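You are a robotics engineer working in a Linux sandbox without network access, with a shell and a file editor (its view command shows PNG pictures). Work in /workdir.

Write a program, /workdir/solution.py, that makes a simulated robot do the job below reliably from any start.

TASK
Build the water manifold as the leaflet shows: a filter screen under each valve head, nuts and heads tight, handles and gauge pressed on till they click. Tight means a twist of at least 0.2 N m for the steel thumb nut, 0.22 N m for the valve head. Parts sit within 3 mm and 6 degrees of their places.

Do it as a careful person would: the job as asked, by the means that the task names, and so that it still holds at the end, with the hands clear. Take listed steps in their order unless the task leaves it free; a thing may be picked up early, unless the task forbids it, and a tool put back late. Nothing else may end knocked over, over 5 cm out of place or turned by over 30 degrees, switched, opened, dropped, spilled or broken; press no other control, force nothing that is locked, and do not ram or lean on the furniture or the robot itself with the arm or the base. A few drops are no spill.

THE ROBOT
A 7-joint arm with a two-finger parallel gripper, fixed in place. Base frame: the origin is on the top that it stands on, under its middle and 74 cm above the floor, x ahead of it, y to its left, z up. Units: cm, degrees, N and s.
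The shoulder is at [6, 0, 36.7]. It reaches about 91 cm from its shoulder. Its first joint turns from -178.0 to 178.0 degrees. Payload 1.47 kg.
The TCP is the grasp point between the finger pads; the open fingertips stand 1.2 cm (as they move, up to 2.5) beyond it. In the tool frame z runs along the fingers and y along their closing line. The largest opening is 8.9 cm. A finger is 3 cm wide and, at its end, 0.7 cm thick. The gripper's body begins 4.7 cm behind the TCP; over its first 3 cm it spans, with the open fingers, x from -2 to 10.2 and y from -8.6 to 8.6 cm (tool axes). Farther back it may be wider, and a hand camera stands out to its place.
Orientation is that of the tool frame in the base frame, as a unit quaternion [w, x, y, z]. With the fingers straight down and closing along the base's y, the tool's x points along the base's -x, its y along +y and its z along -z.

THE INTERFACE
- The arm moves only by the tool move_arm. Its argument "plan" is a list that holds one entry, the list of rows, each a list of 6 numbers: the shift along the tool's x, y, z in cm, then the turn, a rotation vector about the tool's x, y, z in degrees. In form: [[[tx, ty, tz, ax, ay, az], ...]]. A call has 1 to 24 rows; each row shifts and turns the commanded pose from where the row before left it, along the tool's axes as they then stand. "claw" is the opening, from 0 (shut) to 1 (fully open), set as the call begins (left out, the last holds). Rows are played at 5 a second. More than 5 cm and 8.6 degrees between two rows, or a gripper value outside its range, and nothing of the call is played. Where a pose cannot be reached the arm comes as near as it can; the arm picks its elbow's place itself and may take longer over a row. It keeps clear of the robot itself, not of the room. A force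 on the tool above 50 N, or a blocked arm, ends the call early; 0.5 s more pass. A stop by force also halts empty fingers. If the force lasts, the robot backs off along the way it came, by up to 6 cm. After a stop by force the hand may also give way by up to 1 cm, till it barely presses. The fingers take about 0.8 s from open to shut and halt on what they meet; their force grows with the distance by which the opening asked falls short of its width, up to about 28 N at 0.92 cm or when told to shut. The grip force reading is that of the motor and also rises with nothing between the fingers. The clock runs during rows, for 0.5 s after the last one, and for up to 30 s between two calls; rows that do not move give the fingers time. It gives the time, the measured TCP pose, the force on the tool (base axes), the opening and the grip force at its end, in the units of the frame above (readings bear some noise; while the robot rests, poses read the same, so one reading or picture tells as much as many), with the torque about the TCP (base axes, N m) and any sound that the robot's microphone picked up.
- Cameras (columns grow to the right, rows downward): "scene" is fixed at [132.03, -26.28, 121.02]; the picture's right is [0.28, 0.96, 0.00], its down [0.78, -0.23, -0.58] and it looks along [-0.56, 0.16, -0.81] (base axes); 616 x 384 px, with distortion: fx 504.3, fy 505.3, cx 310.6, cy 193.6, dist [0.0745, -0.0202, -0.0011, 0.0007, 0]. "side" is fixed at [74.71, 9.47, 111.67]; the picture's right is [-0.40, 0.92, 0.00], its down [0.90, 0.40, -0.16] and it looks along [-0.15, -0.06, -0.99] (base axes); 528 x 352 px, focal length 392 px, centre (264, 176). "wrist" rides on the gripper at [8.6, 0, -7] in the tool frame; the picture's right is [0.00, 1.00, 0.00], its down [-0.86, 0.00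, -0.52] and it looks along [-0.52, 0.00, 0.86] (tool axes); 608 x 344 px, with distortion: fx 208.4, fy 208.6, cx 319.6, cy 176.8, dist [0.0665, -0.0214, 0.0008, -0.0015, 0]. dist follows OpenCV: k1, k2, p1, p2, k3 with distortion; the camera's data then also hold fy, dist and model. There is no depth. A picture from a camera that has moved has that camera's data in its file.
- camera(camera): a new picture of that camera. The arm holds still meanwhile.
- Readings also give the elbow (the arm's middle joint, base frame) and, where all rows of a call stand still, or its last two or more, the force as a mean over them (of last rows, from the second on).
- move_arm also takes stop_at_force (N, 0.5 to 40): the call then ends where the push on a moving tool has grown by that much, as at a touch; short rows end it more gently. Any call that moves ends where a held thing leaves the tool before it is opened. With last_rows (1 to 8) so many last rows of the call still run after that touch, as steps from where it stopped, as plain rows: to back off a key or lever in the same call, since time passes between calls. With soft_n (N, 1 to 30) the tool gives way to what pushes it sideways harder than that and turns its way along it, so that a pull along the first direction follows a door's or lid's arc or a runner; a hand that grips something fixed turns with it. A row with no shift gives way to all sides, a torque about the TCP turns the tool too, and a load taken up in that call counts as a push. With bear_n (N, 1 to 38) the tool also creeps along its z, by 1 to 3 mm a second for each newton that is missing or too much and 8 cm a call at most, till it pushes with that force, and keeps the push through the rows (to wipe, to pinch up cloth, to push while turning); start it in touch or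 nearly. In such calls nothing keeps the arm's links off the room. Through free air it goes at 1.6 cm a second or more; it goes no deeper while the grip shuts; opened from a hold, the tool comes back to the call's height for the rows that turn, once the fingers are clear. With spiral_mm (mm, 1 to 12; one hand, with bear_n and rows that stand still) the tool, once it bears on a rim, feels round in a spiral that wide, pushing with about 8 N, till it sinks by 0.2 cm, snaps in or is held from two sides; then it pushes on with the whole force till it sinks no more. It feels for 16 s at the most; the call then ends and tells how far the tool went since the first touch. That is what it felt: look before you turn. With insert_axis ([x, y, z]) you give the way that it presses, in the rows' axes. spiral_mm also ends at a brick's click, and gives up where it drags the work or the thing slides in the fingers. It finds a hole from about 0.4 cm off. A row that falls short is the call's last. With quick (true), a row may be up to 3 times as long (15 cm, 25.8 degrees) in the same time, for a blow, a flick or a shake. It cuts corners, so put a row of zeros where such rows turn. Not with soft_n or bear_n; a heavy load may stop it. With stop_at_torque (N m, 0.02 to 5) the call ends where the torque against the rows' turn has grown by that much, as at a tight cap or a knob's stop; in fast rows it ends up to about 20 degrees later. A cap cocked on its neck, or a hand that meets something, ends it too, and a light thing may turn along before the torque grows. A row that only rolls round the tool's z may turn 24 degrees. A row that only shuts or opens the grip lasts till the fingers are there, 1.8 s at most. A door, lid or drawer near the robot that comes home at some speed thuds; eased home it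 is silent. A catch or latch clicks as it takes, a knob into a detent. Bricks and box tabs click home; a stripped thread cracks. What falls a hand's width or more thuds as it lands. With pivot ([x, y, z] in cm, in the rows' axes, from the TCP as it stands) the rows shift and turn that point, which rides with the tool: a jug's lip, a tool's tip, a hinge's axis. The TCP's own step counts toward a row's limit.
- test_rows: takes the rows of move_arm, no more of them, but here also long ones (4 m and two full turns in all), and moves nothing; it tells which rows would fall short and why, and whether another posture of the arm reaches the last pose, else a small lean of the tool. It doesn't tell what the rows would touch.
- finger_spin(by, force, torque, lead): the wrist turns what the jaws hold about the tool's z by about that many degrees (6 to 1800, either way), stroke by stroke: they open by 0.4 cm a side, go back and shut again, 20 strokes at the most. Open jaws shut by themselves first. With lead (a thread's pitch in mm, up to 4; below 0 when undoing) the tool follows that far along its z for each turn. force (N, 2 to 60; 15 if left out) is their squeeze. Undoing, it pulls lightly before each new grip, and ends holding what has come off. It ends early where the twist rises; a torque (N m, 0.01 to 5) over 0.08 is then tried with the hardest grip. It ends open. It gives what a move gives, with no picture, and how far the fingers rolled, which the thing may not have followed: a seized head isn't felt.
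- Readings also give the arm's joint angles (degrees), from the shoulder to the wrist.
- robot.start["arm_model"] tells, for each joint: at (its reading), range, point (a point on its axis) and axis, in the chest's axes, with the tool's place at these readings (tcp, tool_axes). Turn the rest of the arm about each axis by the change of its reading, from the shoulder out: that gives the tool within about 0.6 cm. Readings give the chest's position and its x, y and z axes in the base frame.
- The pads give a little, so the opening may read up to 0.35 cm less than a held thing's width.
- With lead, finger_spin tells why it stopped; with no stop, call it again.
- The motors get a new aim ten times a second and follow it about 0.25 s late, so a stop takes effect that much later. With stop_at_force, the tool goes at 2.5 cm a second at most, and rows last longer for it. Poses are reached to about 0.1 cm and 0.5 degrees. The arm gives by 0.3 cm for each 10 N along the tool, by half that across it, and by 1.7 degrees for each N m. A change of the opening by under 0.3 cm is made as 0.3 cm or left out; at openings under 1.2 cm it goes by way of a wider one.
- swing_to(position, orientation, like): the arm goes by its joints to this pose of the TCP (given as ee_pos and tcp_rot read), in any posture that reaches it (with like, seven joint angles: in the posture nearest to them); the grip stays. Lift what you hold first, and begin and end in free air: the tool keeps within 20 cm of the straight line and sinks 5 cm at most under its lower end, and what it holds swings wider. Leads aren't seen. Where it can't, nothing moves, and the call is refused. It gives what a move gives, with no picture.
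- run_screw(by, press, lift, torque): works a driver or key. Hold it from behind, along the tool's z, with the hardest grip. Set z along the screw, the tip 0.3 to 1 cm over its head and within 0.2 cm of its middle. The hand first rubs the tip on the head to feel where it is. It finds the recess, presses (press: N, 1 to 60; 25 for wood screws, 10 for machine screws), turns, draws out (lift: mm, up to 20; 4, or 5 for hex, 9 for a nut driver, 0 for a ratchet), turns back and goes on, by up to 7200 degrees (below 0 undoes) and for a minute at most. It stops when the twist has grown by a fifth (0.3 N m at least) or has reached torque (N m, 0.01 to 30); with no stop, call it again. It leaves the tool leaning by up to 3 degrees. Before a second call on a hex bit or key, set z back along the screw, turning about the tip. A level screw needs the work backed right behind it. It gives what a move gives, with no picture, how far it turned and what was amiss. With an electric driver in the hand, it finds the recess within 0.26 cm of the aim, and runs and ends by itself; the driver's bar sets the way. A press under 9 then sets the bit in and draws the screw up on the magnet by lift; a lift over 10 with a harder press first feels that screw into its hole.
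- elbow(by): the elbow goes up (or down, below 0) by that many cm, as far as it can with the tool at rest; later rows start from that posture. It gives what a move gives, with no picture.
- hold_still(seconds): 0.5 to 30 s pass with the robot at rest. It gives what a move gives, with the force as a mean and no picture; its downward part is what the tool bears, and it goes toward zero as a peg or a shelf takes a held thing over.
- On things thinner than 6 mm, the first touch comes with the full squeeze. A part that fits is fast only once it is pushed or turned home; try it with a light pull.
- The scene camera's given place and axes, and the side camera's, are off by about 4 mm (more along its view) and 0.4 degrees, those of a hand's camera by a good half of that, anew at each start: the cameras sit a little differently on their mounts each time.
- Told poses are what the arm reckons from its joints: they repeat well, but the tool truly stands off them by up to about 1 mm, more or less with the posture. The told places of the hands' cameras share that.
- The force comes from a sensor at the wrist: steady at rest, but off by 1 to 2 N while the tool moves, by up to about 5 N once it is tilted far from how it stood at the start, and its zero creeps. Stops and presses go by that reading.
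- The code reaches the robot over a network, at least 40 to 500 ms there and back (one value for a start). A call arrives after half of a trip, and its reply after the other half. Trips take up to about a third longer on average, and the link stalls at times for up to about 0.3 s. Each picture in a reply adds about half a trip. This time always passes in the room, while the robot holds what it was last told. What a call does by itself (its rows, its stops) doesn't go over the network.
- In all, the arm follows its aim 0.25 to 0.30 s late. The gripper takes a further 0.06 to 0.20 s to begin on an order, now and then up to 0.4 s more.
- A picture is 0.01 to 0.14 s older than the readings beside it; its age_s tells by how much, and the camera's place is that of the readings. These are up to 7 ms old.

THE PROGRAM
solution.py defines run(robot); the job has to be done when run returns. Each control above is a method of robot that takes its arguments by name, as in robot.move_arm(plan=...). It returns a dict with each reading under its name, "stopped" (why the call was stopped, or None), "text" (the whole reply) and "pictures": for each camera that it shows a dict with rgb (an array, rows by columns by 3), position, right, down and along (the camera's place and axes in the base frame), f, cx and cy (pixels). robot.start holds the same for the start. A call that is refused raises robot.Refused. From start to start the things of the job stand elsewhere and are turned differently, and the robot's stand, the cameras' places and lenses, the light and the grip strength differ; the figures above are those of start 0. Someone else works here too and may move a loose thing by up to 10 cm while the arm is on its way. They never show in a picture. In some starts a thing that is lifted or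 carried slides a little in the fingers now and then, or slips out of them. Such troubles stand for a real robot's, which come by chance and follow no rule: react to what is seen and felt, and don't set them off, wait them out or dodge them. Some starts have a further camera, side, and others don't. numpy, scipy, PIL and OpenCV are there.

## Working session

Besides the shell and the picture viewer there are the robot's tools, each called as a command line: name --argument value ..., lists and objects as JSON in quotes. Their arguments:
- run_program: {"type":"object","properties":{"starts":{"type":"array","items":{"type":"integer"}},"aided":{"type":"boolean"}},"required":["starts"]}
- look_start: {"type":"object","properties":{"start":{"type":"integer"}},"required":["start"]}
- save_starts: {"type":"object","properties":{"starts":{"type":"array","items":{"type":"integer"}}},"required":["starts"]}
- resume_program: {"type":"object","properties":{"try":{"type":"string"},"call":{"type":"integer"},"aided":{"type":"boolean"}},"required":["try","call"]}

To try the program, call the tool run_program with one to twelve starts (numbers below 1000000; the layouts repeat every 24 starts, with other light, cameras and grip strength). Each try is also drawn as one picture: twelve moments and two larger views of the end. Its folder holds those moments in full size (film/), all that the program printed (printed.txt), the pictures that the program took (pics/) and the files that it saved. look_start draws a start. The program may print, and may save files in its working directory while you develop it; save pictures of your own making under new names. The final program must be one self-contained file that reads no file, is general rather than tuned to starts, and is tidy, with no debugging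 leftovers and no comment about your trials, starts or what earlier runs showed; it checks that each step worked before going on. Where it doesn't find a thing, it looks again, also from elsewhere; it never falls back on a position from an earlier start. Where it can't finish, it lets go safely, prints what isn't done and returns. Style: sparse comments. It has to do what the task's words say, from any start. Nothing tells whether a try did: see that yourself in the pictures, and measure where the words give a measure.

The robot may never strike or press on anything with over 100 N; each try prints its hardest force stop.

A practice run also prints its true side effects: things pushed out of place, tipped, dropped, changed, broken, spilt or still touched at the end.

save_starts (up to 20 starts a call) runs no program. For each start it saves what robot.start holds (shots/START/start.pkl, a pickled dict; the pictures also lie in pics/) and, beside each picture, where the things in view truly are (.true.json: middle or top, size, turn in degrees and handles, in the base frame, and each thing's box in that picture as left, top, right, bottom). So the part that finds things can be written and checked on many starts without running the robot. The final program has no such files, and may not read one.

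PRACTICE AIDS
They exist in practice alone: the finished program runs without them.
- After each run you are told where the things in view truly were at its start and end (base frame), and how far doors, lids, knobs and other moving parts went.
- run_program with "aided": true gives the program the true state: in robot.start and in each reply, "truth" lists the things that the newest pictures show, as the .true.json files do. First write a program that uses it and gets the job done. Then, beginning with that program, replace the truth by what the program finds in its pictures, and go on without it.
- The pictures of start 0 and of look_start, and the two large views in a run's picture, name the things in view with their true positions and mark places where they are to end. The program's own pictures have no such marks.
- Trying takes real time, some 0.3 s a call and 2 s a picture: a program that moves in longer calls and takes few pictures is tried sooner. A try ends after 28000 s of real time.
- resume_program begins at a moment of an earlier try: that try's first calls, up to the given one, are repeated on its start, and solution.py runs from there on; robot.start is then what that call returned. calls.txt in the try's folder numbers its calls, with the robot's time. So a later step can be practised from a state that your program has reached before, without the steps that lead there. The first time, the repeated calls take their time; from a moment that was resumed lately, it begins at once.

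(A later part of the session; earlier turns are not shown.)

```bash
cd /workdir && cat src/p5_look.py src/p6_grasp.py
```

```text
# ---------------------------------------------------------------- looking

def joint_time(a, b):
    """About the seconds that the arm takes between postures."""
    return (np.abs(a - b) / np.array([25, 25, 40, 35, 43, 43, 43])).max(-1)


def downward(yaw):
    return turn(Z, yaw) @ frame(-Z, X)


def in_sight(view, shape, T, others):
    sight = view.eye - T[:3, 3]
    if length(sight) > 36 or unit(sight)[2] < 0.55 or not view.shows(view.project(T[:3, 3])):
        return False
    whole = shape.visible_edges(apply(inverse(T), view.eye), 1.5 / view.scale(T[:3, 3]))[0]
    return len(outline(view, shape, T, others)[0]) > 0.65 * len(whole)


class Eyes:
    """Takes pictures and keeps the scene up to date."""

    def __init__(self, robot, arm, scene):
        self.robot, self.arm, self.scene = robot, arm, scene
        self.mount_error = np.eye(4)

    def snap(self):
        reply = self.robot.camera(camera="wrist")
        view = View(reply["pictures"]["wrist"], self.arm.tool, self.arm.opening)
        view.pose = view.told @ self.mount_error
        keep_view(self, view, reply)  #DEV
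        return view

    def go_to_any(self, tools, costs):
        joints, usable = self.arm.kin.postures(tools)
        costs = np.asarray(costs) + joint_time(joints, self.arm.joints) + np.abs(joints[:, 4]) / 40
        opening = None if self.arm.load else WIDEST
        free = (i for i in np.argsort(costs) if usable[i] and self.arm.room(joints[i], WIDEST) > 2.2)
        return any(self.arm.travel(joints[i], opening) for i in itertools.islice(free, 4))

    def look_at(self, point, reach, slant=0, side=None, skip=()):
        """A picture from about this far and this slant, if wanted from a given side; none if out of reach."""
        tools, costs = [], []
        around = point + level_grid([-1, 1], [-1, 1], 0).reshape(-1, 3)
        bodies = [(shape, inverse(T)) for shape, T in self.scene.near(point, 12, skip) + self.scene.furniture()]
        for lean, bearing in [(0, 0), *itertools.product((15, 30, 45), range(0, 360, 45))]:
            tilt = turn(turn(Z, bearing) @ Y, lean)
            eye = point + reach * tilt @ Z
            hidden = np.any([shape.hides(apply(back, eye), apply(back, around)) for shape, back in bodies], 0).mean()
            aside = 0 if side is None else abs(wrap(bearing - side)) / 30 if lean else 4
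            for back, yaw in itertools.product((0, 5, 11), range(0, 360, 30)):
                tools.append(pose(eye + back * tilt @ Z, tilt @ downward(yaw)) @ inverse(CAMERA_MOUNT))
                costs.append(abs(lean - slant) / 8 + angle(tools[-1][:3, 2], -Z) / 40 + aside + back / 3 + 8 * hidden)
        return [self.snap()] if self.go_to_any(tools, costs) else []

    def search_bracket(self):
        views = [View(p) for name, p in self.robot.start["pictures"].items() if name != "wrist"]
        bracket = spot_bracket(views)
        for bearing in (-45, 0, 45, 90, -90):
            if bracket is not None:
                break
            place = SHOULDER + turn(Z, bearing) @ [45, 0, 0]
            if self.go_to_any([pose(place, downward(bearing + a)) for a in (-90, 0, 90)], 0):
                views = views[-3:] + [self.snap(), View(self.robot.camera(camera="scene")["pictures"]["scene"])]
                bracket = spot_bracket(views[-2:])
        if bracket is None:
            raise Trouble("the bracket is nowhere to be seen")
        return bracket, views

    def survey(self):
        arm, scene = self.arm, self.scene
        arm.line(shifted(arm.tool, max(0, 35 - arm.tool[2, 3]) * Z), 4.5)
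        bracket, fixed = self.search_bracket()
        scene.bench = scene.bracket = bracket
        scene.leaflet = find_leaflet(fixed, bracket)
        bearing, way = heading(bracket[:3, 3] - SHOULDER), -np.sign(arm.joints[6])
        views = []
        for height, yaw in ((32, 120), (17, 90), (17, 0), (17, -90)):
            rotation = downward(bearing + way * yaw)
            tools = [pose(apply(bracket, (0, -y, height + up)), rotation) for y in (2, 7, 12) for up in (0, 5, 10)]
            if self.go_to_any(tools, 3 * np.arange(len(tools))):
                views.append(self.snap())
            if len(views) == 1:
                scene.leaflet = find_leaflet(fixed + views, bracket)
        if len(views) < 3:
            raise Trouble("the bracket can't be looked at from above")
        self.mount_error, bracket = calibrate(views, place_bracket(views[:2], bracket))
        scene.bench = scene.bracket = bracket
        scene.leaflet = find_leaflet(fixed + views, bracket)
        find_missing(views + self.sweep(27), scene)

    def sweep(self, reach, slant=0):
        places = ((20, 8), (38, 2), (42, -14), (20, -18), (0, -20), (-20, -18), (-38, -12), (-38, 6), (-18, 10))
        return [v for x, y in places for v in self.look_at(apply(self.scene.bench, (x, y, 6)), reach - 4, slant)]

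    def review(self, views):
        """Forgets the loose things that these views fail to show where they were."""
        scene = self.scene
        for thing in [t for t in scene.things if not t.fitted]:
            shape, T = thing.kind.shape, thing.pose
            others = scene.near(T[:3, 3], shape.radius + 10, (thing,)) + scene.furniture()
            seeing = [v for v in views if in_sight(v, shape, T, others)]
            if seeing and support(seeing, shape, T, others) < 0.1:
                note('   forget', thing.kind.name, T[:3, 3], support(seeing, shape, T, others))  #DEV
                scene.forget(thing)

    def inspect(self, thing):
        """Looks closely at a thing and corrects its kind and pose; tells whether it is there."""
        scene, point = self.scene, thing.pose[:3, 3]
        family = next(f for f in FAMILIES if thing.kind in f)
        reach = 23 if thing.kind.long else 17
        views = self.look_at(point, reach, 15, skip=(thing,))
        if not views:
            thing.failures += 1
            raise Trouble(f"the {thing.kind.name} can't be looked at")
        side = heading(views[0].eye - point)
        best = NOTHING
        for turns in ((150,), (-90, 70)):
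            for by in turns:
                views += self.look_at(point, reach, 33, side + by, (thing,))
            scene.things.remove(thing)
            self.review(views)
            sightings = [Sighting(v, scene) for v in views]
            spot = np.r_[point[:2], scene.ground(point[None])]
            kinds = [k for k in family if len(scene.of(k)) < k.count or not all(t.fitted for t in scene.of(k))]
            best = max((recognise(sightings, scene, k, spot, [thing.pose] * (k is thing.kind)) for k in kinds), key=merit)
            scene.things.append(thing)
            if best.support > SURE - 0.05 or best.support < 0.12:
                break
        note('   inspect', thing.kind.name, len(views), best.merit, best.support, best.kind and best.kind.name, best.kind and versus(best.pose))  #DEV
        if best.support < LIKELY:
            scene.forget(thing)
            find_missing(views, scene, [family], LIKELY + 0.08, 4)
            return False
        thing.kind, thing.pose = best.kind, scene.settled(best.kind, best.pose)
        find_missing(views, scene, least=SURE - 0.08, tries=2)
        return True

    def search(self, kind, effort):
        """Looks for a part of this kind: first round where one was last seen, then everywhere."""
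        scene = self.scene
        family = next(f for f in FAMILIES if kind in f)
        note('   search', kind.name, effort)  #DEV
        if effort == 0 and kind in scene.last_seen:
            centre = scene.last_seen[kind] * (1, 1, 0) + 5 * Z
            views = [v for side in (0, 120, 240) for v in self.look_at(centre + turn(Z, side) @ (6, 0, 0), 23, 15, side)]
        else:
            views = self.sweep(24 + 4 * (effort % 3), 15 * (effort % 2))
            views += [v for x in (-8, 8) for v in self.look_at(apply(scene.bracket, (x, 0, 12)), 17)]
        self.review(views)
        find_missing(views, scene, [family])
        for spot in likely_spots([Sighting(v, scene) for v in views], scene, kind)[:2 + effort]:
            if scene.loose(kind):
                break
            closer = [v for side in (0, 180) for v in self.look_at(spot + 1.5 * Z, 17, 20, side + 60 * effort)]
            find_missing(closer, scene, [family], tries=3)

    def locate(self, kind, seat):
        """A loose part of this kind, freshly seen from close by; one that lies at the seat comes first."""
        efforts = iter(range(4))
        for _ in range(12):
            if not self.scene.loose(kind):
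                if (effort := next(efforts, None)) is None:
                    break
                self.search(kind, effort)
                continue
            thing = min(self.scene.loose(kind),
                        key=lambda t: (length(t.pose[:3, 3] - seat) > 3.5, t.failures, distance(t.pose, self.arm.tool)))
            if self.inspect(thing) and thing.kind is kind:
                return thing
        raise Hopeless(f"no {kind.name} is to be found")

    def recheck(self, thing):
        """The thing's pose as seen from here, if it is still in its place."""
        view, shape = self.snap(), thing.kind.shape
        others = self.scene.near(thing.pose[:3, 3], shape.radius + 8, (thing,))
        slack = [0.3, 0.3, 0.02 if thing.kind.long else 1e-4]
        T = fit([view], shape, sliding(thing.pose), slack, others)
        note('   recheck', twist_between(thing.pose, T)[:3], support([view], shape, T, others), versus(T))  #DEV
        if support([view], shape, T, others) < LIKELY:
            raise Trouble(f"the {thing.kind.name} isn't where it was")
        return T

    def measure_hold(self, view):
        """Corrects the load's pose in the fingers where the view shows that it has slid."""
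        arm = self.arm
        thing, hold = arm.load
        shape, expected = thing.kind.shape, arm.tool @ hold
        marks = edge_support(view, shape, expected)

        def slid(start, x):
            across, along, pitch = start + x
            return arm.tool @ nudged(hold, np.array([across, 0, along, 0, pitch, 0]))

        def gain(T):
            found = edge_support(view, shape, T)
            return (found.sum() - marks.sum()) / max(len(found), len(marks), 1)

        starts = [(0, 0, 0), *itertools.product((-0.6, 0, 0.6), (-0.4, 0.4, 1), [0]), (0, 0, -0.2), (0, 0, 0.2)]
        fits = [fit([view], shape, functools.partial(slid, start), [0.4, 0.4, 0.1]) for start in starts]
        best = max(fits, key=lambda T: gain(T) + 0.06 * (T is fits[0]))
        pixels = length(view.project(apply(best, shape.corners)) - view.project(apply(expected, shape.corners)))
        slip = twist_between(hold, inverse(arm.tool) @ best)  #DEV
        note('   hold', gain(best) > 0.08 and pixels.mean() > 1.6, 'slip', slip[[0, 2]], np.degrees(slip[4]), 'sup', marks.mean(), gain(best), 'px', pixels.mean(), 'true', versus(arm.tool @ hold, arm.tool))  #DEV
        if gain(best) > 0.08 and pixels.mean() > 1.6:
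            arm.load = thing, inverse(arm.tool) @ best

    def align(self, view, point, others):
        """The bracket's pose as this view shows it round a point; None if it isn't there."""
        scene = self.scene
        shape = scene.assembly(point)
        T = fit([view], shape, functools.partial(nudged, scene.bracket), [0.3, 0.3, 0.1, 1e-4, 1e-4, 0.004], others)
        note('   align', twist_between(scene.bracket, T)[:3], support([view], shape, T, others))  #DEV
        return T if support([view], shape, T, others) > 0.25 else None

    def refind_bracket(self):
        raise Trouble("the bracket isn't where it was")

    def confirm(self, thing, seat):
        """Checks in a picture that a part sits in its seat; returns its pose as seen from here."""
        scene, kind, view = self.scene, thing.kind, self.snap()
        place = seat @ pose(np.clip(thing.pose[2, 3], kind.home, kind.entered) * Z)
        seen = self.align(view, thing.pose[:3, 3], [(kind.shape, scene.bracket @ place)])
        if seen is None:
            raise Trouble("the bracket isn't where it was")
        others = scene.near(thing.pose[:3, 3], kind.shape.radius + 8, (thing,))
        fits = [fit([view], kind.shape, sliding(seen @ place @ flat_pose(0, 0, 0, yaw)), [0.3, 0.3, 0.2], others)
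                for yaw in ((0, 20, 40) if kind is HEADS else (0,))]
        share, T = max(((support([view], kind.shape, T, others), T) for T in fits), key=lambda pair: pair[0])
        note('   confirm', share, (inverse(seen @ seat) @ T)[:3, 3], heading((inverse(seen @ seat) @ T)[:3, 0]), versus(T))  #DEV
        if share < 0.25 or not sits(kind, inverse(seen @ seat) @ T):
            raise Trouble(f"the {kind.name} doesn't sit in its place")
        thing.pose = scene.bracket @ inverse(seen) @ T
        return T


def sits(kind, T):
    """Whether a pose, taken in its seat's frame, is that of a seated part."""
    upright = abs(T[2, 2]) if kind in (CLAMPS, SCREENS) else T[2, 2]
    askew = wrap(heading(T[:3, 0]), 180 if kind is CLAMPS else 360) if kind.long else 0
    return (length(T[:2, 3]) < 0.3 and kind.home - 0.3 < T[2, 3] < kind.entered + 0.3
            and upright > np.cos(np.radians(6)) and abs(askew) < 5)


# ---------------------------------------------------------------- choosing grips and places

ABOVE = 5.0
STEEP = -np.cos(np.radians(69))
PITCHES = np.arange(-180, 180, 7.5)
YAWS = range(0, 360, 15)
Grasp = collections.namedtuple("Grasp", "cost tool hold opening joints goal")
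Placing = collections.namedtuple("Placing", "cost pose joints")
Goal = collections.namedtuple("Goal", "poses costs final")


def fingertips(*openings):
    return np.array([(x, side * (gap / 2 + y), tip_depth(gap))
                     for gap in openings for x in (-1.5, -0.5, 0.5, 1.5) for side in (-1, 1) for y in (0, 0.7)])


@functools.lru_cache(None)
def pad_grips(kind):
    """Tool poses in the part's frame that close along its y, a row for each pitch, and how poor each hold is."""
    low, high = kind.band
    tip = tip_depth(kind.width)
    offsets = list(itertools.product(np.linspace(-1.5, 1.5, 13), np.arange(-0.4, 1.3, 0.1)))
    grips = np.array([[pose((low + high) / 2 * Z, turn(Y, pitch) @ downward(0)) @ pose((across, 0, depth - tip))
                       for across, depth in offsets] for pitch in PITCHES])
    band = apply_each(np.linalg.inv(grips), np.outer(np.linspace(low, high, 20), Z))
    cover = ramp(np.minimum(1.5 - np.abs(band[..., 0]), tip - band[..., 2]), 0, 0.15).mean(-1)
    costs = 4 * (1 - cover) ** 1.5 + np.abs(offsets) @ (0.4, 0.1)
    return grips, np.where(cover * (high - low) > 0.45, costs, np.inf)


def stances(thing):
    """Ways to set the jaws: (the part's pose once they have shut, the grip's place on the part, cost)."""
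    T, kind = thing.pose, thing.kind
    if kind.long:
        slides = {0: 0, 2: 0.5, 4.5: 1.5} if kind is CLAMPS else {0: 0, 1: 2.5, 2: 6}
        return [(T @ pose(rotation=turn(X, roll)), flat_pose(way * x, 0, 0, spin), cost + (roll / 11) ** 2)
                for roll in (0, -8, 8, -16, 16, -24, 24) for spin in (0, 180)
                for x, cost in slides.items() for way in ((1, -1) if x else (1,))]
    level = heading(T[2, :2]) if abs(T[2, 2]) < 0.98 else 0
    ends = [T, T @ pose(rotation=turn(Z, level) @ turn(Y, 180) @ turn(Z, -level))] if kind is SCREENS else [T]
    on_corners = kind is HEADS and T[2, 2] > 0.98
    return [(end, flat_pose(0, 0, 0, level + spin), on_corners * abs(wrap(spin, 60)) / 6)
            for end in ends for spin in YAWS]


def awkwardness(joints):
    joints = np.abs(joints)
    return joints[:, 4] / 70 + ramp(joints[:, 6], 135, 170) + 1.5 * ramp(-joints[:, 3], -55, -33)


def tightness(gap):
    return np.inf if gap < 0.08 else 4 * max(0, 0.8 - gap) ** 2 + 0.3 * max(0, 2 - gap)


def grazing(gaps):
    return np.where(gaps > 0.1, 1.3 * ramp(-gaps, -0.3, -0.1), np.inf)


class Planner:
    """Chooses how to take a part so that it can also be put where it has to go."""

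    def __init__(self, arm, scene):
        self.arm, self.kin, self.scene = arm, arm.kin, scene

    def postures_above(self, tools):
        """Postures a little above these tool poses, and their costs; infinite where either is out of reach."""
        joints, usable = self.kin.postures(tools)
        above, reached = self.kin.solve(pose(ABOVE * Z) @ tools, joints, rounds=8)
        costs = awkwardness(joints) + 2 * ramp(tools[:, 2, 2], -1, 0) + 2 * ramp(tools[:, 2, 2], -0.58, STEEP)
        costs += ramp(-tools[:, 2, 0], 0.1, 0.6)  # the camera comes low
        return above, np.where(usable & reached & (np.abs(above - joints).max(1) < 30), costs, np.inf)

    def crowding(self, tool, joints, opening, cloud):
        gap = min(self.scene.hand_gap(shifted(tool, up * Z), opening, cloud) for up in (0, 1.5, ABOVE))
        return tightness(min(gap, self.scene.arm_gap(*self.kin.links(joints)) - 1))

    def placing(self, thing, hold, goal, start):
        """The best of the goal's poses for a part that is held so; None if none will do."""
        kind = thing.kind
        spin = np.eye(4) if kind.long else flat_pose(0, 0, 0, -90 - heading(hold[1, :2]))
        poses = goal.poses @ spin
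        tools = poses @ inverse(hold)
        joints, costs = self.postures_above(tools)
        costs += goal.costs + joint_time(joints, start) / 5
        if goal.final and kind.thread:
            costs += np.abs(joints[:, 6] + 50) / 25
        best = None
        for i in np.argsort(costs):
            if costs[i] >= (best.cost if best else np.inf):
                break
            cloud = self.scene.cloud(poses[i, :3, 3], (thing,))
            cost = costs[i] + self.crowding(tools[i], joints[i], kind.width + 1.4, cloud)
            if cost < (best.cost if best else np.inf):
                best = Placing(cost, poses[i], joints[i])
        return best

    def seat_goal(self, kind, seat):
        yaws = YAWS if not kind.long else (0, 180) if kind is CLAMPS else (0,)
        height = kind.rim - 0.35 if kind is SCREENS else kind.entered
        return Goal(np.array([seat @ flat_pose(0, 0, height, yaw) for yaw in yaws]), 0, True)

    def free_spots(self, thing):
        """Bare places on the mat that the arm reaches with ease."""
        spots = level_grid(np.arange(MAT_SPAN[0] + 5, MAT_SPAN[1] - 4.9, 1.5),
                           np.arange(MAT_SPAN[2] + 5, MAT_SPAN[3] - 3.9, 1.5), MAT_TOP).reshape(-1, 3)
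        inset, exposed = MAT_SPAN[1] - np.abs(spots[:, 0]), ramp(TABLE_EDGE - spots[:, 1], -20, -8)
        spots = apply(self.scene.bench, spots)
        bodies = self.scene.bodies((thing,)) + [(LEAFLET_STAND, self.scene.leaflet)]
        room = np.min([shape.gap(apply(inverse(T), spots + 0.4 * Z)) for shape, T in bodies], 0)
        room = np.minimum(room, inset + 2) - thing.kind.shape.radius
        reach = length((spots - SHOULDER)[:, :2])
        costs = (12 * ramp(-room, -6, 0) ** 2 + 10 * ramp(np.abs(reach - 50), 8, 22) ** 2
                 + length(spots - thing.pose[:3, 3]) / 40 + 1.5 * exposed + 50 * (room < 0.5))
        chosen = []
        for i in np.argsort(costs)[:150]:
            if all(length(spots[i] - spot) > 7 for spot in chosen) and costs[i] < costs.min() + 4:
                chosen.append(spots[i])
        return chosen[:2]

    def rest_goal(self, thing, tilt, cost):
        """Poses on the bare mat with the part's axis tilted so far."""
        shape = thing.kind.shape
        poses = np.array([pose(spot - (shape.corners @ R[2]).min() * Z, R)
                          for spot in self.free_spots(thing) for R in resting([tilt], YAWS)])
        costs = [cost + tightness(self.scene.gap(apply(T, shape.cloud) + 0.8 * Z, (thing,))) for T in poses]
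        return Goal(poses, np.array(costs) + (self.raising_costs(thing, poses) if abs(tilt) > 45 else 0), False)

    def raising_costs(self, thing, poses):
        """How hard it would be to stand the part up from each of these lying poses."""
        costs = []
        for lean, camera in ((55, Z), (35, -Z)):
            ways = [turn(np.cross(Z, T[:3, 2]), lean) @ -Z for T in poses]
            tools = np.array([pose(T[:3, 3] - 2.5 * way + 0.5 * Z, frame(way, camera)) for T, way in zip(poses, ways)])
            costs.append([cost if np.isinf(cost) else
                          cost + self.crowding(tool, q, thing.kind.width + 1.6, self.scene.cloud(tool[:3, 3], (thing,)))
                          for tool, q, cost in zip(tools, *self.postures_above(tools))])
        return np.minimum(np.min(costs, 0), 10)

    def grasp(self, thing, goal):
        """The best grasp with which the part can be brought to one of the goal's poses; None if there is none."""
        kind = thing.kind
        grips, poor = pad_grips(kind)
        tips = apply_each(grips, fingertips(kind.width, kind.width + 1.6))
        if goal.final:
            poor = np.where(tips[..., 2].min(-1) >= kind.floor, poor, np.inf)
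        else:
            poor = poor + grazing(apply(goal.poses[0], tips)[..., 2].min(-1) - MAT_TOP)
        poor = np.where((goal.poses[0] @ grips)[..., 2, 2] < STEEP, poor, np.inf)
        if goal.final and kind.thread:
            poor = np.where((PITCHES == 0)[:, None] & (np.abs(grips[..., 0, 3]) < 0.01), poor, np.inf)
        options, on_bench = [], inverse(self.scene.bench)
        for T, place, cost in stances(thing):
            for row in np.flatnonzero(((T @ place @ grips[:, 0])[:, 2, 2] < STEEP) & np.isfinite(poor).any(1)):
                cells = np.flatnonzero(np.isfinite(poor[row]))
                costs = poor[row, cells] + grazing(BENCH.gap(apply(on_bench @ T @ place, tips[row, cells])).min(-1))
                if np.isfinite(costs.min()):
                    grip = place @ grips[row, cells[costs.argmin()]]
                    options.append((cost + costs.min(), T @ grip, inverse(grip)))
        return self.best_grasp(thing, goal, *map(np.array, zip(*options))) if options else None

    def best_grasp(self, thing, goal, costs, tools, holds):
        joints, awkward = self.postures_above(tools)
        costs = costs + awkward + 4 * np.abs(tools[:, 2, 1])
        cloud = self.scene.cloud(thing.pose[:3, 3], (thing,))
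        picks = []
        for i in np.argsort(costs):
            if np.isinf(costs[i]) or len(picks) >= 60:
                break
            openings = ((thing.kind.width + spare, cost) for spare, cost in ((2.4, 0), (1.6, 0.3), (1.0, 1.2), (0.6, 3)))
            cost, opening = min((cost + self.crowding(tools[i], joints[i], gap, cloud), gap) for gap, cost in openings)
            if np.isfinite(cost):
                picks.append(Grasp(costs[i] + cost, tools[i], holds[i], opening, joints[i], goal))
        placed = ((pick, self.placing(thing, pick.hold, goal, pick.joints)) for pick in sorted(picks, key=cost_of))
        whole = (pick._replace(cost=pick.cost + placing.cost) for pick, placing in placed if placing)
        return min(itertools.islice(whole, 8), key=cost_of, default=None)

    def plan(self, thing, seat):
        """A grasp that takes the part to its seat, or else to a better pose on the mat."""
        grasp = self.grasp(thing, self.seat_goal(thing.kind, seat))
        detours = [(0, 5)] if thing.kind.long else [(0, 5), (12, 7), (-12, 7), (90, 11), (-90, 11), (112, 14), (-112, 14)]
        for tilt, cost in detours:
            if (grasp is None or grasp.cost > cost + 4) and (thing.kind is not GAUGES or abs(tilt) > 45):
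                other = self.grasp(thing, self.rest_goal(thing, tilt, cost))
                grasp = min(filter(None, (grasp, other)), key=cost_of, default=None)
        if grasp is None:
            raise Trouble(f"the {thing.kind.name} can't be gripped where it lies")
        return grasp


cost_of = operator.attrgetter("cost")
```

```bash
cd /workdir && cat src/p7_job.py src/devhead.py src/devtools.py
```

```text
# ---------------------------------------------------------------- handling the parts

class Hands:
    """Takes parts up, puts them in place and fastens them."""

    def __init__(self, robot, scene, arm, eyes, planner):
        self.robot, self.scene, self.arm, self.eyes, self.planner = robot, scene, arm, eyes, planner

    def check_hold(self):
        arm = self.arm
        if arm.load and arm.opening < arm.load[0].kind.width / 2:
            thing, hold = arm.load
            thing.pose, arm.load = arm.tool @ hold, None
            self.scene.forget(thing)
            raise Trouble(f"the {thing.kind.name} slipped out of the fingers")

    def go(self, joints, opening=None):
        arrived = self.arm.travel(joints, opening)
        self.check_hold()
        if not arrived:
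            raise Trouble("the arm didn't get to its place")

    def rise(self, height):
        self.arm.line(shifted(self.arm.tool, height * Z), 1.5)
        self.check_hold()

    def lower(self, tool, slowly, beyond, force):
        """Goes down to a pose and beyond it, till something is in the way; tells how far above the pose it ends."""
        arm = self.arm
        for _ in range(4):
            before = arm.tool[2, 3] - tool[2, 3]
            above, near = shifted(tool, before * Z), shifted(tool, min(slowly, before) * Z)
            way = straight(arm.tool, above) + straight(above, near, 1.5) + straight(near, shifted(tool, -beyond * Z), 0.15)
            through = arm.follow(way, stop_at_force=force)
            self.check_hold()
            short = arm.tool[2, 3] - tool[2, 3]
            say('lower', arm, short, (arm.tool - tool)[:2, 3])  #DEV
            if through or short < 0.2 or short > before - 0.15:
                break
        return short

    def take(self, thing, grasp):
        arm, kind = self.arm, thing.kind
        self.go(grasp.joints, grasp.opening)
        T = self.eyes.recheck(thing)
        tool, thing.pose = T @ inverse(thing.pose) @ grasp.tool, T
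        if self.lower(tool, 0.45, 0, 5) > 0.35:
            raise Trouble(f"the fingers don't get round the {kind.name}")
        if arm.reply["stopped"]:
            self.rise(tip_depth(kind.width) - tip_depth(arm.opening))
        arm.grip(0)
        say('shut', arm)  #DEV
        if not -0.65 < arm.opening - kind.width < 0.5:
            arm.grip(grasp.opening)
            raise Trouble(f"the {kind.name} doesn't sit well in the jaws")
        arm.load = thing, shifted(grasp.hold, (inverse(arm.tool) @ tool)[:3, 3] * (1, 0, 1))
        self.rise(ABOVE)
        say('lifted', arm)  #DEV
        self.eyes.measure_hold(self.eyes.snap())

    def carry(self, goal):
        """Brings the load above one of the goal's poses; returns that pose and a view from there."""
        placing = self.planner.placing(*self.arm.load, goal, self.arm.joints)
        if placing is None:
            raise Trouble("the part can't be put there as it is held")
        self.go(placing.joints)
        say('carried', self.arm)  #DEV
        view = self.eyes.snap()
        self.eyes.measure_hold(view)
        return placing.pose, view

    def release(self):
        arm = self.arm
        thing, hold = arm.load
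        thing.pose, arm.load = arm.tool @ hold, None
        arm.grip(thing.kind.width + 1.4)
        say('released', arm)  #DEV
        self.rise(ABOVE)

    def set_down(self, goal):
        T = self.carry(goal)[0]
        thing, hold = self.arm.load
        if self.lower(T @ inverse(hold), 0.6, 0.4, 3) > 0.8:
            raise Trouble("something lies where the part was to be put down")
        self.release()

    def insert(self, seat):
        """Puts the load into its seat, given in the bracket's frame, and lets go of it."""
        arm, scene = self.arm, self.scene
        kind = arm.load[0].kind
        for attempt in range(4):
            T, view = self.carry(self.planner.seat_goal(kind, scene.bracket @ seat))
            seen = self.eyes.align(view, T[:3, 3], [(kind.shape, arm.tool @ arm.load[1])])
            if seen is None:
                self.eyes.refind_bracket()
            elif self.enter(seen @ inverse(scene.bracket) @ T, attempt > 0):
                return self.release()
            else:
                self.rise(3)
        raise Trouble(f"the {kind.name} doesn't go into its seat")

    def enter(self, T, feel):
        """Lowers the load to this pose, feeling for the seat if it catches on the rim; tells whether it went in."""
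        arm = self.arm
        thing, hold = arm.load
        kind, tool = thing.kind, T @ inverse(hold)
        depth = kind.rim - T[2, 3]
        beyond, allowed = 0.4, min(depth / 2, 0.35)
        if kind is SCREENS:
            beyond = np.clip(apply(tool, fingertips(kind.width))[:, 2].min() - 7.05, 0, 0.8)
        short = self.lower(tool, depth + 0.5, beyond, 8 if kind in (HOT, COLD) else 3)
        if short > depth + 0.5:
            return False
        if kind.thread or short > allowed:
            short = self.bear(tool, soft_n=1)
        if short > allowed + 0.1 * bool(kind.thread) or kind.thread and feel:
            short = self.bear(tool, spiral_mm=4)
        return self.start_thread() if kind.thread else short < allowed

    def bear(self, tool, **options):
        arm = self.arm
        arm.play([STILL] * 7, bear_n=6, insert_axis=(-arm.tool[2, :3]).tolist(), **options)
        self.check_hold()
        say('bear %s' % options, arm, (arm.tool - tool)[:3, 3], angle(arm.tool[:3, 2], tool[:3, 2]))  #DEV
        return arm.tool[2, 3] - tool[2, 3]

    def start_thread(self):
        """Turns the load onto its thread; tells whether it then resists a light pull."""
        arm = self.arm
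        thing, hold = arm.load
        axis = pose((arm.tool @ hold)[:3, 3])
        turns = [axis @ flat_pose(0, 0, 0, -a) @ inverse(axis) @ arm.tool for a in np.linspace(0, 180, 23)[1:]]
        arm.follow(turns, bear_n=4, stop_at_torque=0.15)
        self.check_hold()
        say('turned', arm)  #DEV
        thing.turned, height = 180, arm.tool[2, 3]
        arm.line(shifted(arm.tool, 0.9 * Z), 0.08, stop_at_force=6)
        self.check_hold()
        say('pulled', arm, arm.tool[2, 3] - height)  #DEV
        return arm.tool[2, 3] < height + 0.4

    def hover(self, thing, opening):
        """Goes above a seated part, the fingers straight down."""
        kind = thing.kind
        hold = inverse(pose((0, 0, kind.band[0] + tip_depth(kind.width)), downward(0)))
        goal = Goal(np.array([flat_pose(*thing.pose[:3, 3], yaw) for yaw in YAWS]), 0, False)
        placing = self.planner.placing(thing, hold, goal, self.arm.joints)
        if placing is None:
            raise Trouble(f"the hand has no room over the {kind.name}")
        self.go(placing.joints, opening)
        return (placing.pose @ inverse(hold))[:3, :3]

    def tighten(self, thing, seat):
        arm, kind = self.arm, thing.kind
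        rotation = self.hover(thing, kind.width + 1.4)
        centre = self.eyes.confirm(thing, seat)[:3, 3]
        if self.lower(pose(centre + (kind.band[0] + tip_depth(kind.width)) * Z, rotation), 0.3, 0, 5) > 0.3:
            raise Trouble(f"the fingers don't get round the {kind.name}")
        whole = 3600 * (kind.entered - kind.home) / kind.thread.lead
        for _ in range(6):
            reply = arm.read(self.robot.finger_spin(by=720, lead=kind.thread.lead, torque=kind.thread.torque))
            say('spin', arm)  #DEV
            thing.turned += reply["fingers rolled"]
            if reply["stopped"] or thing.turned > 1.3 * whole:
                break
        arm.grip(kind.width + 1.4)
        self.rise(ABOVE)
        if "torque asked for" not in (reply["stopped"] or "") or thing.turned < 0.6 * whole:
            raise Trouble(f"the {kind.name} didn't run down its thread and come tight")

    def press(self, thing, seat, clicks):
        """Pushes on the part's rim with the fingertips, harder and harder, till it clicks."""
        arm, kind = self.arm, thing.kind
        opening = 2.6 if kind is GAUGES else 1.6
        rotation = self.hover(thing, opening)
        centre = self.eyes.confirm(thing, seat)[:3, 3]
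        self.lower(pose(centre + (kind.band[1] + tip_depth(opening)) * Z, rotation), 0.6, 0.6, 3)
        rest = arm.force
        for _ in range(14):
            sideways, missing = (arm.force - rest) * (1, 1, 0), 44 - (arm.force - rest)[2]
            if arm.clicks > clicks or missing < 2:
                break
            arm.line(shifted(arm.tool, sideways / 150 - min(0.25, missing / 30) * Z), 0.13)
            say('press', arm)  #DEV
        self.rise(3.5)
        if arm.clicks == clicks:
            raise Trouble(f"the {kind.name} didn't click")

    def recover(self):
        """Gets the hand empty and clear of everything."""
        arm = self.arm
        for tilt in (0, 0, 0) if arm.load and arm.load[0].kind.long else (0, 90, -90, 0, 180):
            with contextlib.suppress(Trouble):
                self.rise(np.clip(16 - arm.tool[2, 3], 0, 4 if arm.load else 8))
                if not arm.load:
                    return
                return self.set_down(self.planner.rest_goal(arm.load[0], tilt, 0))
        raise Hopeless("the part in the hand can't be put down")


# ---------------------------------------------------------------- the job

PORTS = [(x, y) for y in (BAR_Y, -BAR_Y) for x in (PORT_X, -PORT_X)]
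STEPS = ([(HOT, 0, BAR_Y), (COLD, 0, -BAR_Y)]
         + [(kind, x, 0) for kind in (CLAMPS, NUTS) for x in (STUD_X, -STUD_X)]
         + [(kind, x, y) for kind in (SCREENS, HEADS) for x, y in PORTS]
         + [(REDS if y > 0 else BLUES, x, y) for x, y in PORTS]
         + [(GAUGES, 0, -BAR_Y)])


class Job:
    def __init__(self, robot):
        self.scene = Scene()
        self.arm = Arm(robot, self.scene)
        self.eyes = Eyes(robot, self.arm, self.scene)
        self.planner = Planner(self.arm, self.scene)
        self.hands = Hands(robot, self.scene, self.arm, self.eyes, self.planner)

    def seat(self, kind, x, y):
        """A seat in the bracket's frame; ports go with their bar as it lies."""
        if y and not kind.long:
            bar, = self.scene.of(HOT if y > 0 else COLD)
            x, y, _ = apply(inverse(self.scene.bracket) @ bar.pose, (x, 0, PORT_TOP))
        return flat_pose(x, y, 0, 90 * (kind is CLAMPS))

    def mount(self, kind, seat):
        scene, hands, clicks = self.scene, self.hands, self.arm.clicks
        for _ in range(10):
            thing = None
            try:
                thing = self.eyes.locate(kind, apply(scene.bracket @ seat, kind.entered * Z))
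                if not sits(kind, inverse(scene.bracket @ seat) @ thing.pose):
                    grasp = self.planner.plan(thing, scene.bracket @ seat)
                    note('  plan', grasp.cost, 'final' if grasp.goal.final else angle(grasp.goal.poses[0][:3, 2], Z), 'tilt', angle(grasp.tool[:3, 2], -Z), 'open', grasp.opening, 'at', apply(inverse(scene.bracket), thing.pose[:3, 3]), angle(thing.pose[:3, 2], Z))  #DEV
                    hands.take(thing, grasp)
                    if not grasp.goal.final:
                        hands.set_down(grasp.goal)
                        continue
                    hands.insert(seat)
                if kind.thread:
                    hands.tighten(thing, seat)
                elif kind in (REDS, BLUES, GAUGES):
                    hands.press(thing, seat, clicks)
                thing.pose[2, 3] = kind.home
                self.eyes.confirm(thing, seat)
                thing.fitted = True
                return
            except Trouble as trouble:
                print(f"{trouble}; trying again")
                say('TROUBLE ' + str(trouble), self.arm)  #DEV
                if thing:
                    thing.failures += 1
                hands.recover()
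        raise Hopeless(f"the {kind.name} can't be fitted")


def run(robot):
    robot = Counting(robot)  #DEV
    job, steps = Job(robot), list(STEPS)
    try:
        resumed(job, steps)  #DEV
        job.eyes.survey()
        while steps:
            kind, x, y = steps[0]
            checkpoint(job, steps)  #DEV
            job.mount(kind, job.seat(kind, x, y))
            del steps[0]
    except (Trouble, Hopeless) as reason:
        print(f"Stopped: {reason}. Not done: {', '.join(kind.name for kind, _, _ in steps)}.")
    job.arm.line(shifted(job.arm.tool, 12 * Z))
    say('END %d left' % len(steps), job.arm)  #DEV
import os; os.environ['OPENBLAS_NUM_THREADS']='1'; os.environ['OMP_NUM_THREADS']='1'
import cv2; cv2.setNumThreads(1)

import pickle, time, glob, resource
VIEWS=[]; TRUTH=[]; T0=time.time(); JOB=[None]
np.set_printoptions(suppress=True,linewidth=200)
class Counting:
    def __init__(s,robot):
        s.robot,s.n,s.Refused,s.start,s.ck=robot,0,robot.Refused,robot.start,None
        if 'arm_model' not in robot.start:
            r=robot.hold_still(seconds=.5)
            cks=[pickle.load(open(f,'rb')) for f in glob.glob('/workdir/runs/*/ck*.pkl')]
            s.ck=min(cks,key=lambda c:abs(c['t']-r['t'])/100+length(c['pos']-r['ee_pos']))
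            s.start={**s.ck['start'],**r}; s.n=s.ck['call']+1
    def __getattr__(s,name):
        def call(**k):
            s.n+=1; return getattr(s.robot,name)(**k)
        return call
def checkpoint(job,steps):
    sc,r=job.scene,job.arm.robot; i=len(STEPS)-len(steps)
    note('== step',i,steps[0][0].name,steps[0][1:],'call',r.n,'t',job.arm.reply['t'],'wall',round(time.time()-T0),'cpu',round(time.process_time()),'mem',resource.getrusage(0).ru_maxrss//1000,'things',len(sc.things))
    pickle.dump(dict(t=job.arm.reply['t'],pos=job.arm.tool[:3,3],call=r.n,step=i,start={k:v for k,v in r.start.items() if k!='pictures'},err=job.eyes.mount_error,bench=sc.bench,bracket=sc.bracket,leaflet=sc.leaflet,things=[(t.kind.name,t.pose,t.fitted) for t in sc.things]),open('ck%02d.pkl'%i,'wb'))
def resumed(job,steps):
    JOB[0]=job; c=job.arm.robot.ck
    if c is None: return
    K={k.name:k for f in FAMILIES for k in f}; sc=job.scene
    sc.bench,sc.bracket,sc.leaflet,job.eyes.mount_error=c['bench'],c['bracket'],c['leaflet'],c['err']
    for n,T,f in c['things']: sc.things.append(Thing(K[n],T)); sc.things[-1].fitted=f
    del steps[:c['step']]; job.eyes.survey=lambda:None
def keep_view(eyes,view,reply):
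    TRUTH[:]=reply.get('truth') or []; sc=eyes.scene; load=eyes.arm.load
    d=dict(truth=reply.get('truth'),png=cv2.imencode('.png',view.rgb)[1],told=view.told,pose=view.pose,tool=view.tool,gap=eyes.arm.opening,joints=eyes.arm.joints,t=eyes.arm.reply['t'],focal=view.focal,centre=view.centre,dist=view.dist,bench=sc.bench,bracket=sc.bracket,leaflet=sc.leaflet,
      things=[(t.kind.name,t.pose,t.fitted) for t in sc.things],load=(sc.things.index(load[0]),load[1]) if load else None)
    pickle.dump(d,open('w%03d.pkl'%len(VIEWS),'wb')); VIEWS.append(0)
def versus(T,frame=None):
    if not TRUTH: return ''
    t=min(TRUTH,key=lambda t:length(t['centre']-T[:3,3])); d=t['centre']-T[:3,3]
    if length(d)>3: return '?'
    return '%s %s tilt %s/%.0f'%(t['name'][-6:],np.round(d if frame is None else d@frame[:3,:3],2),t['tilt'],angle(T[:3,2],Z))
def note(*a):
    print('%3d'%(len(VIEWS)-1),*[np.round(x,2) if isinstance(x,(np.ndarray,float)) else x for x in a],file=open('log.txt','a'))
def say(tag,arm,*more):
    r=arm.reply; B=arm.scene.bracket
    note('    '+tag,*more,'t',r['t'],'B',apply(inverse(B),r['ee_pos']) if B is not None else '','F',r['force'],'gap',r['finger_gap'],(r['stopped'] or '').split(';')[0].replace('the force on the tool changed by as much as was asked','touch'),*['%s: %s'%(k,r[k]) for k in r if k in('heard','fingers rolled') or 'first touch' in k])
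```

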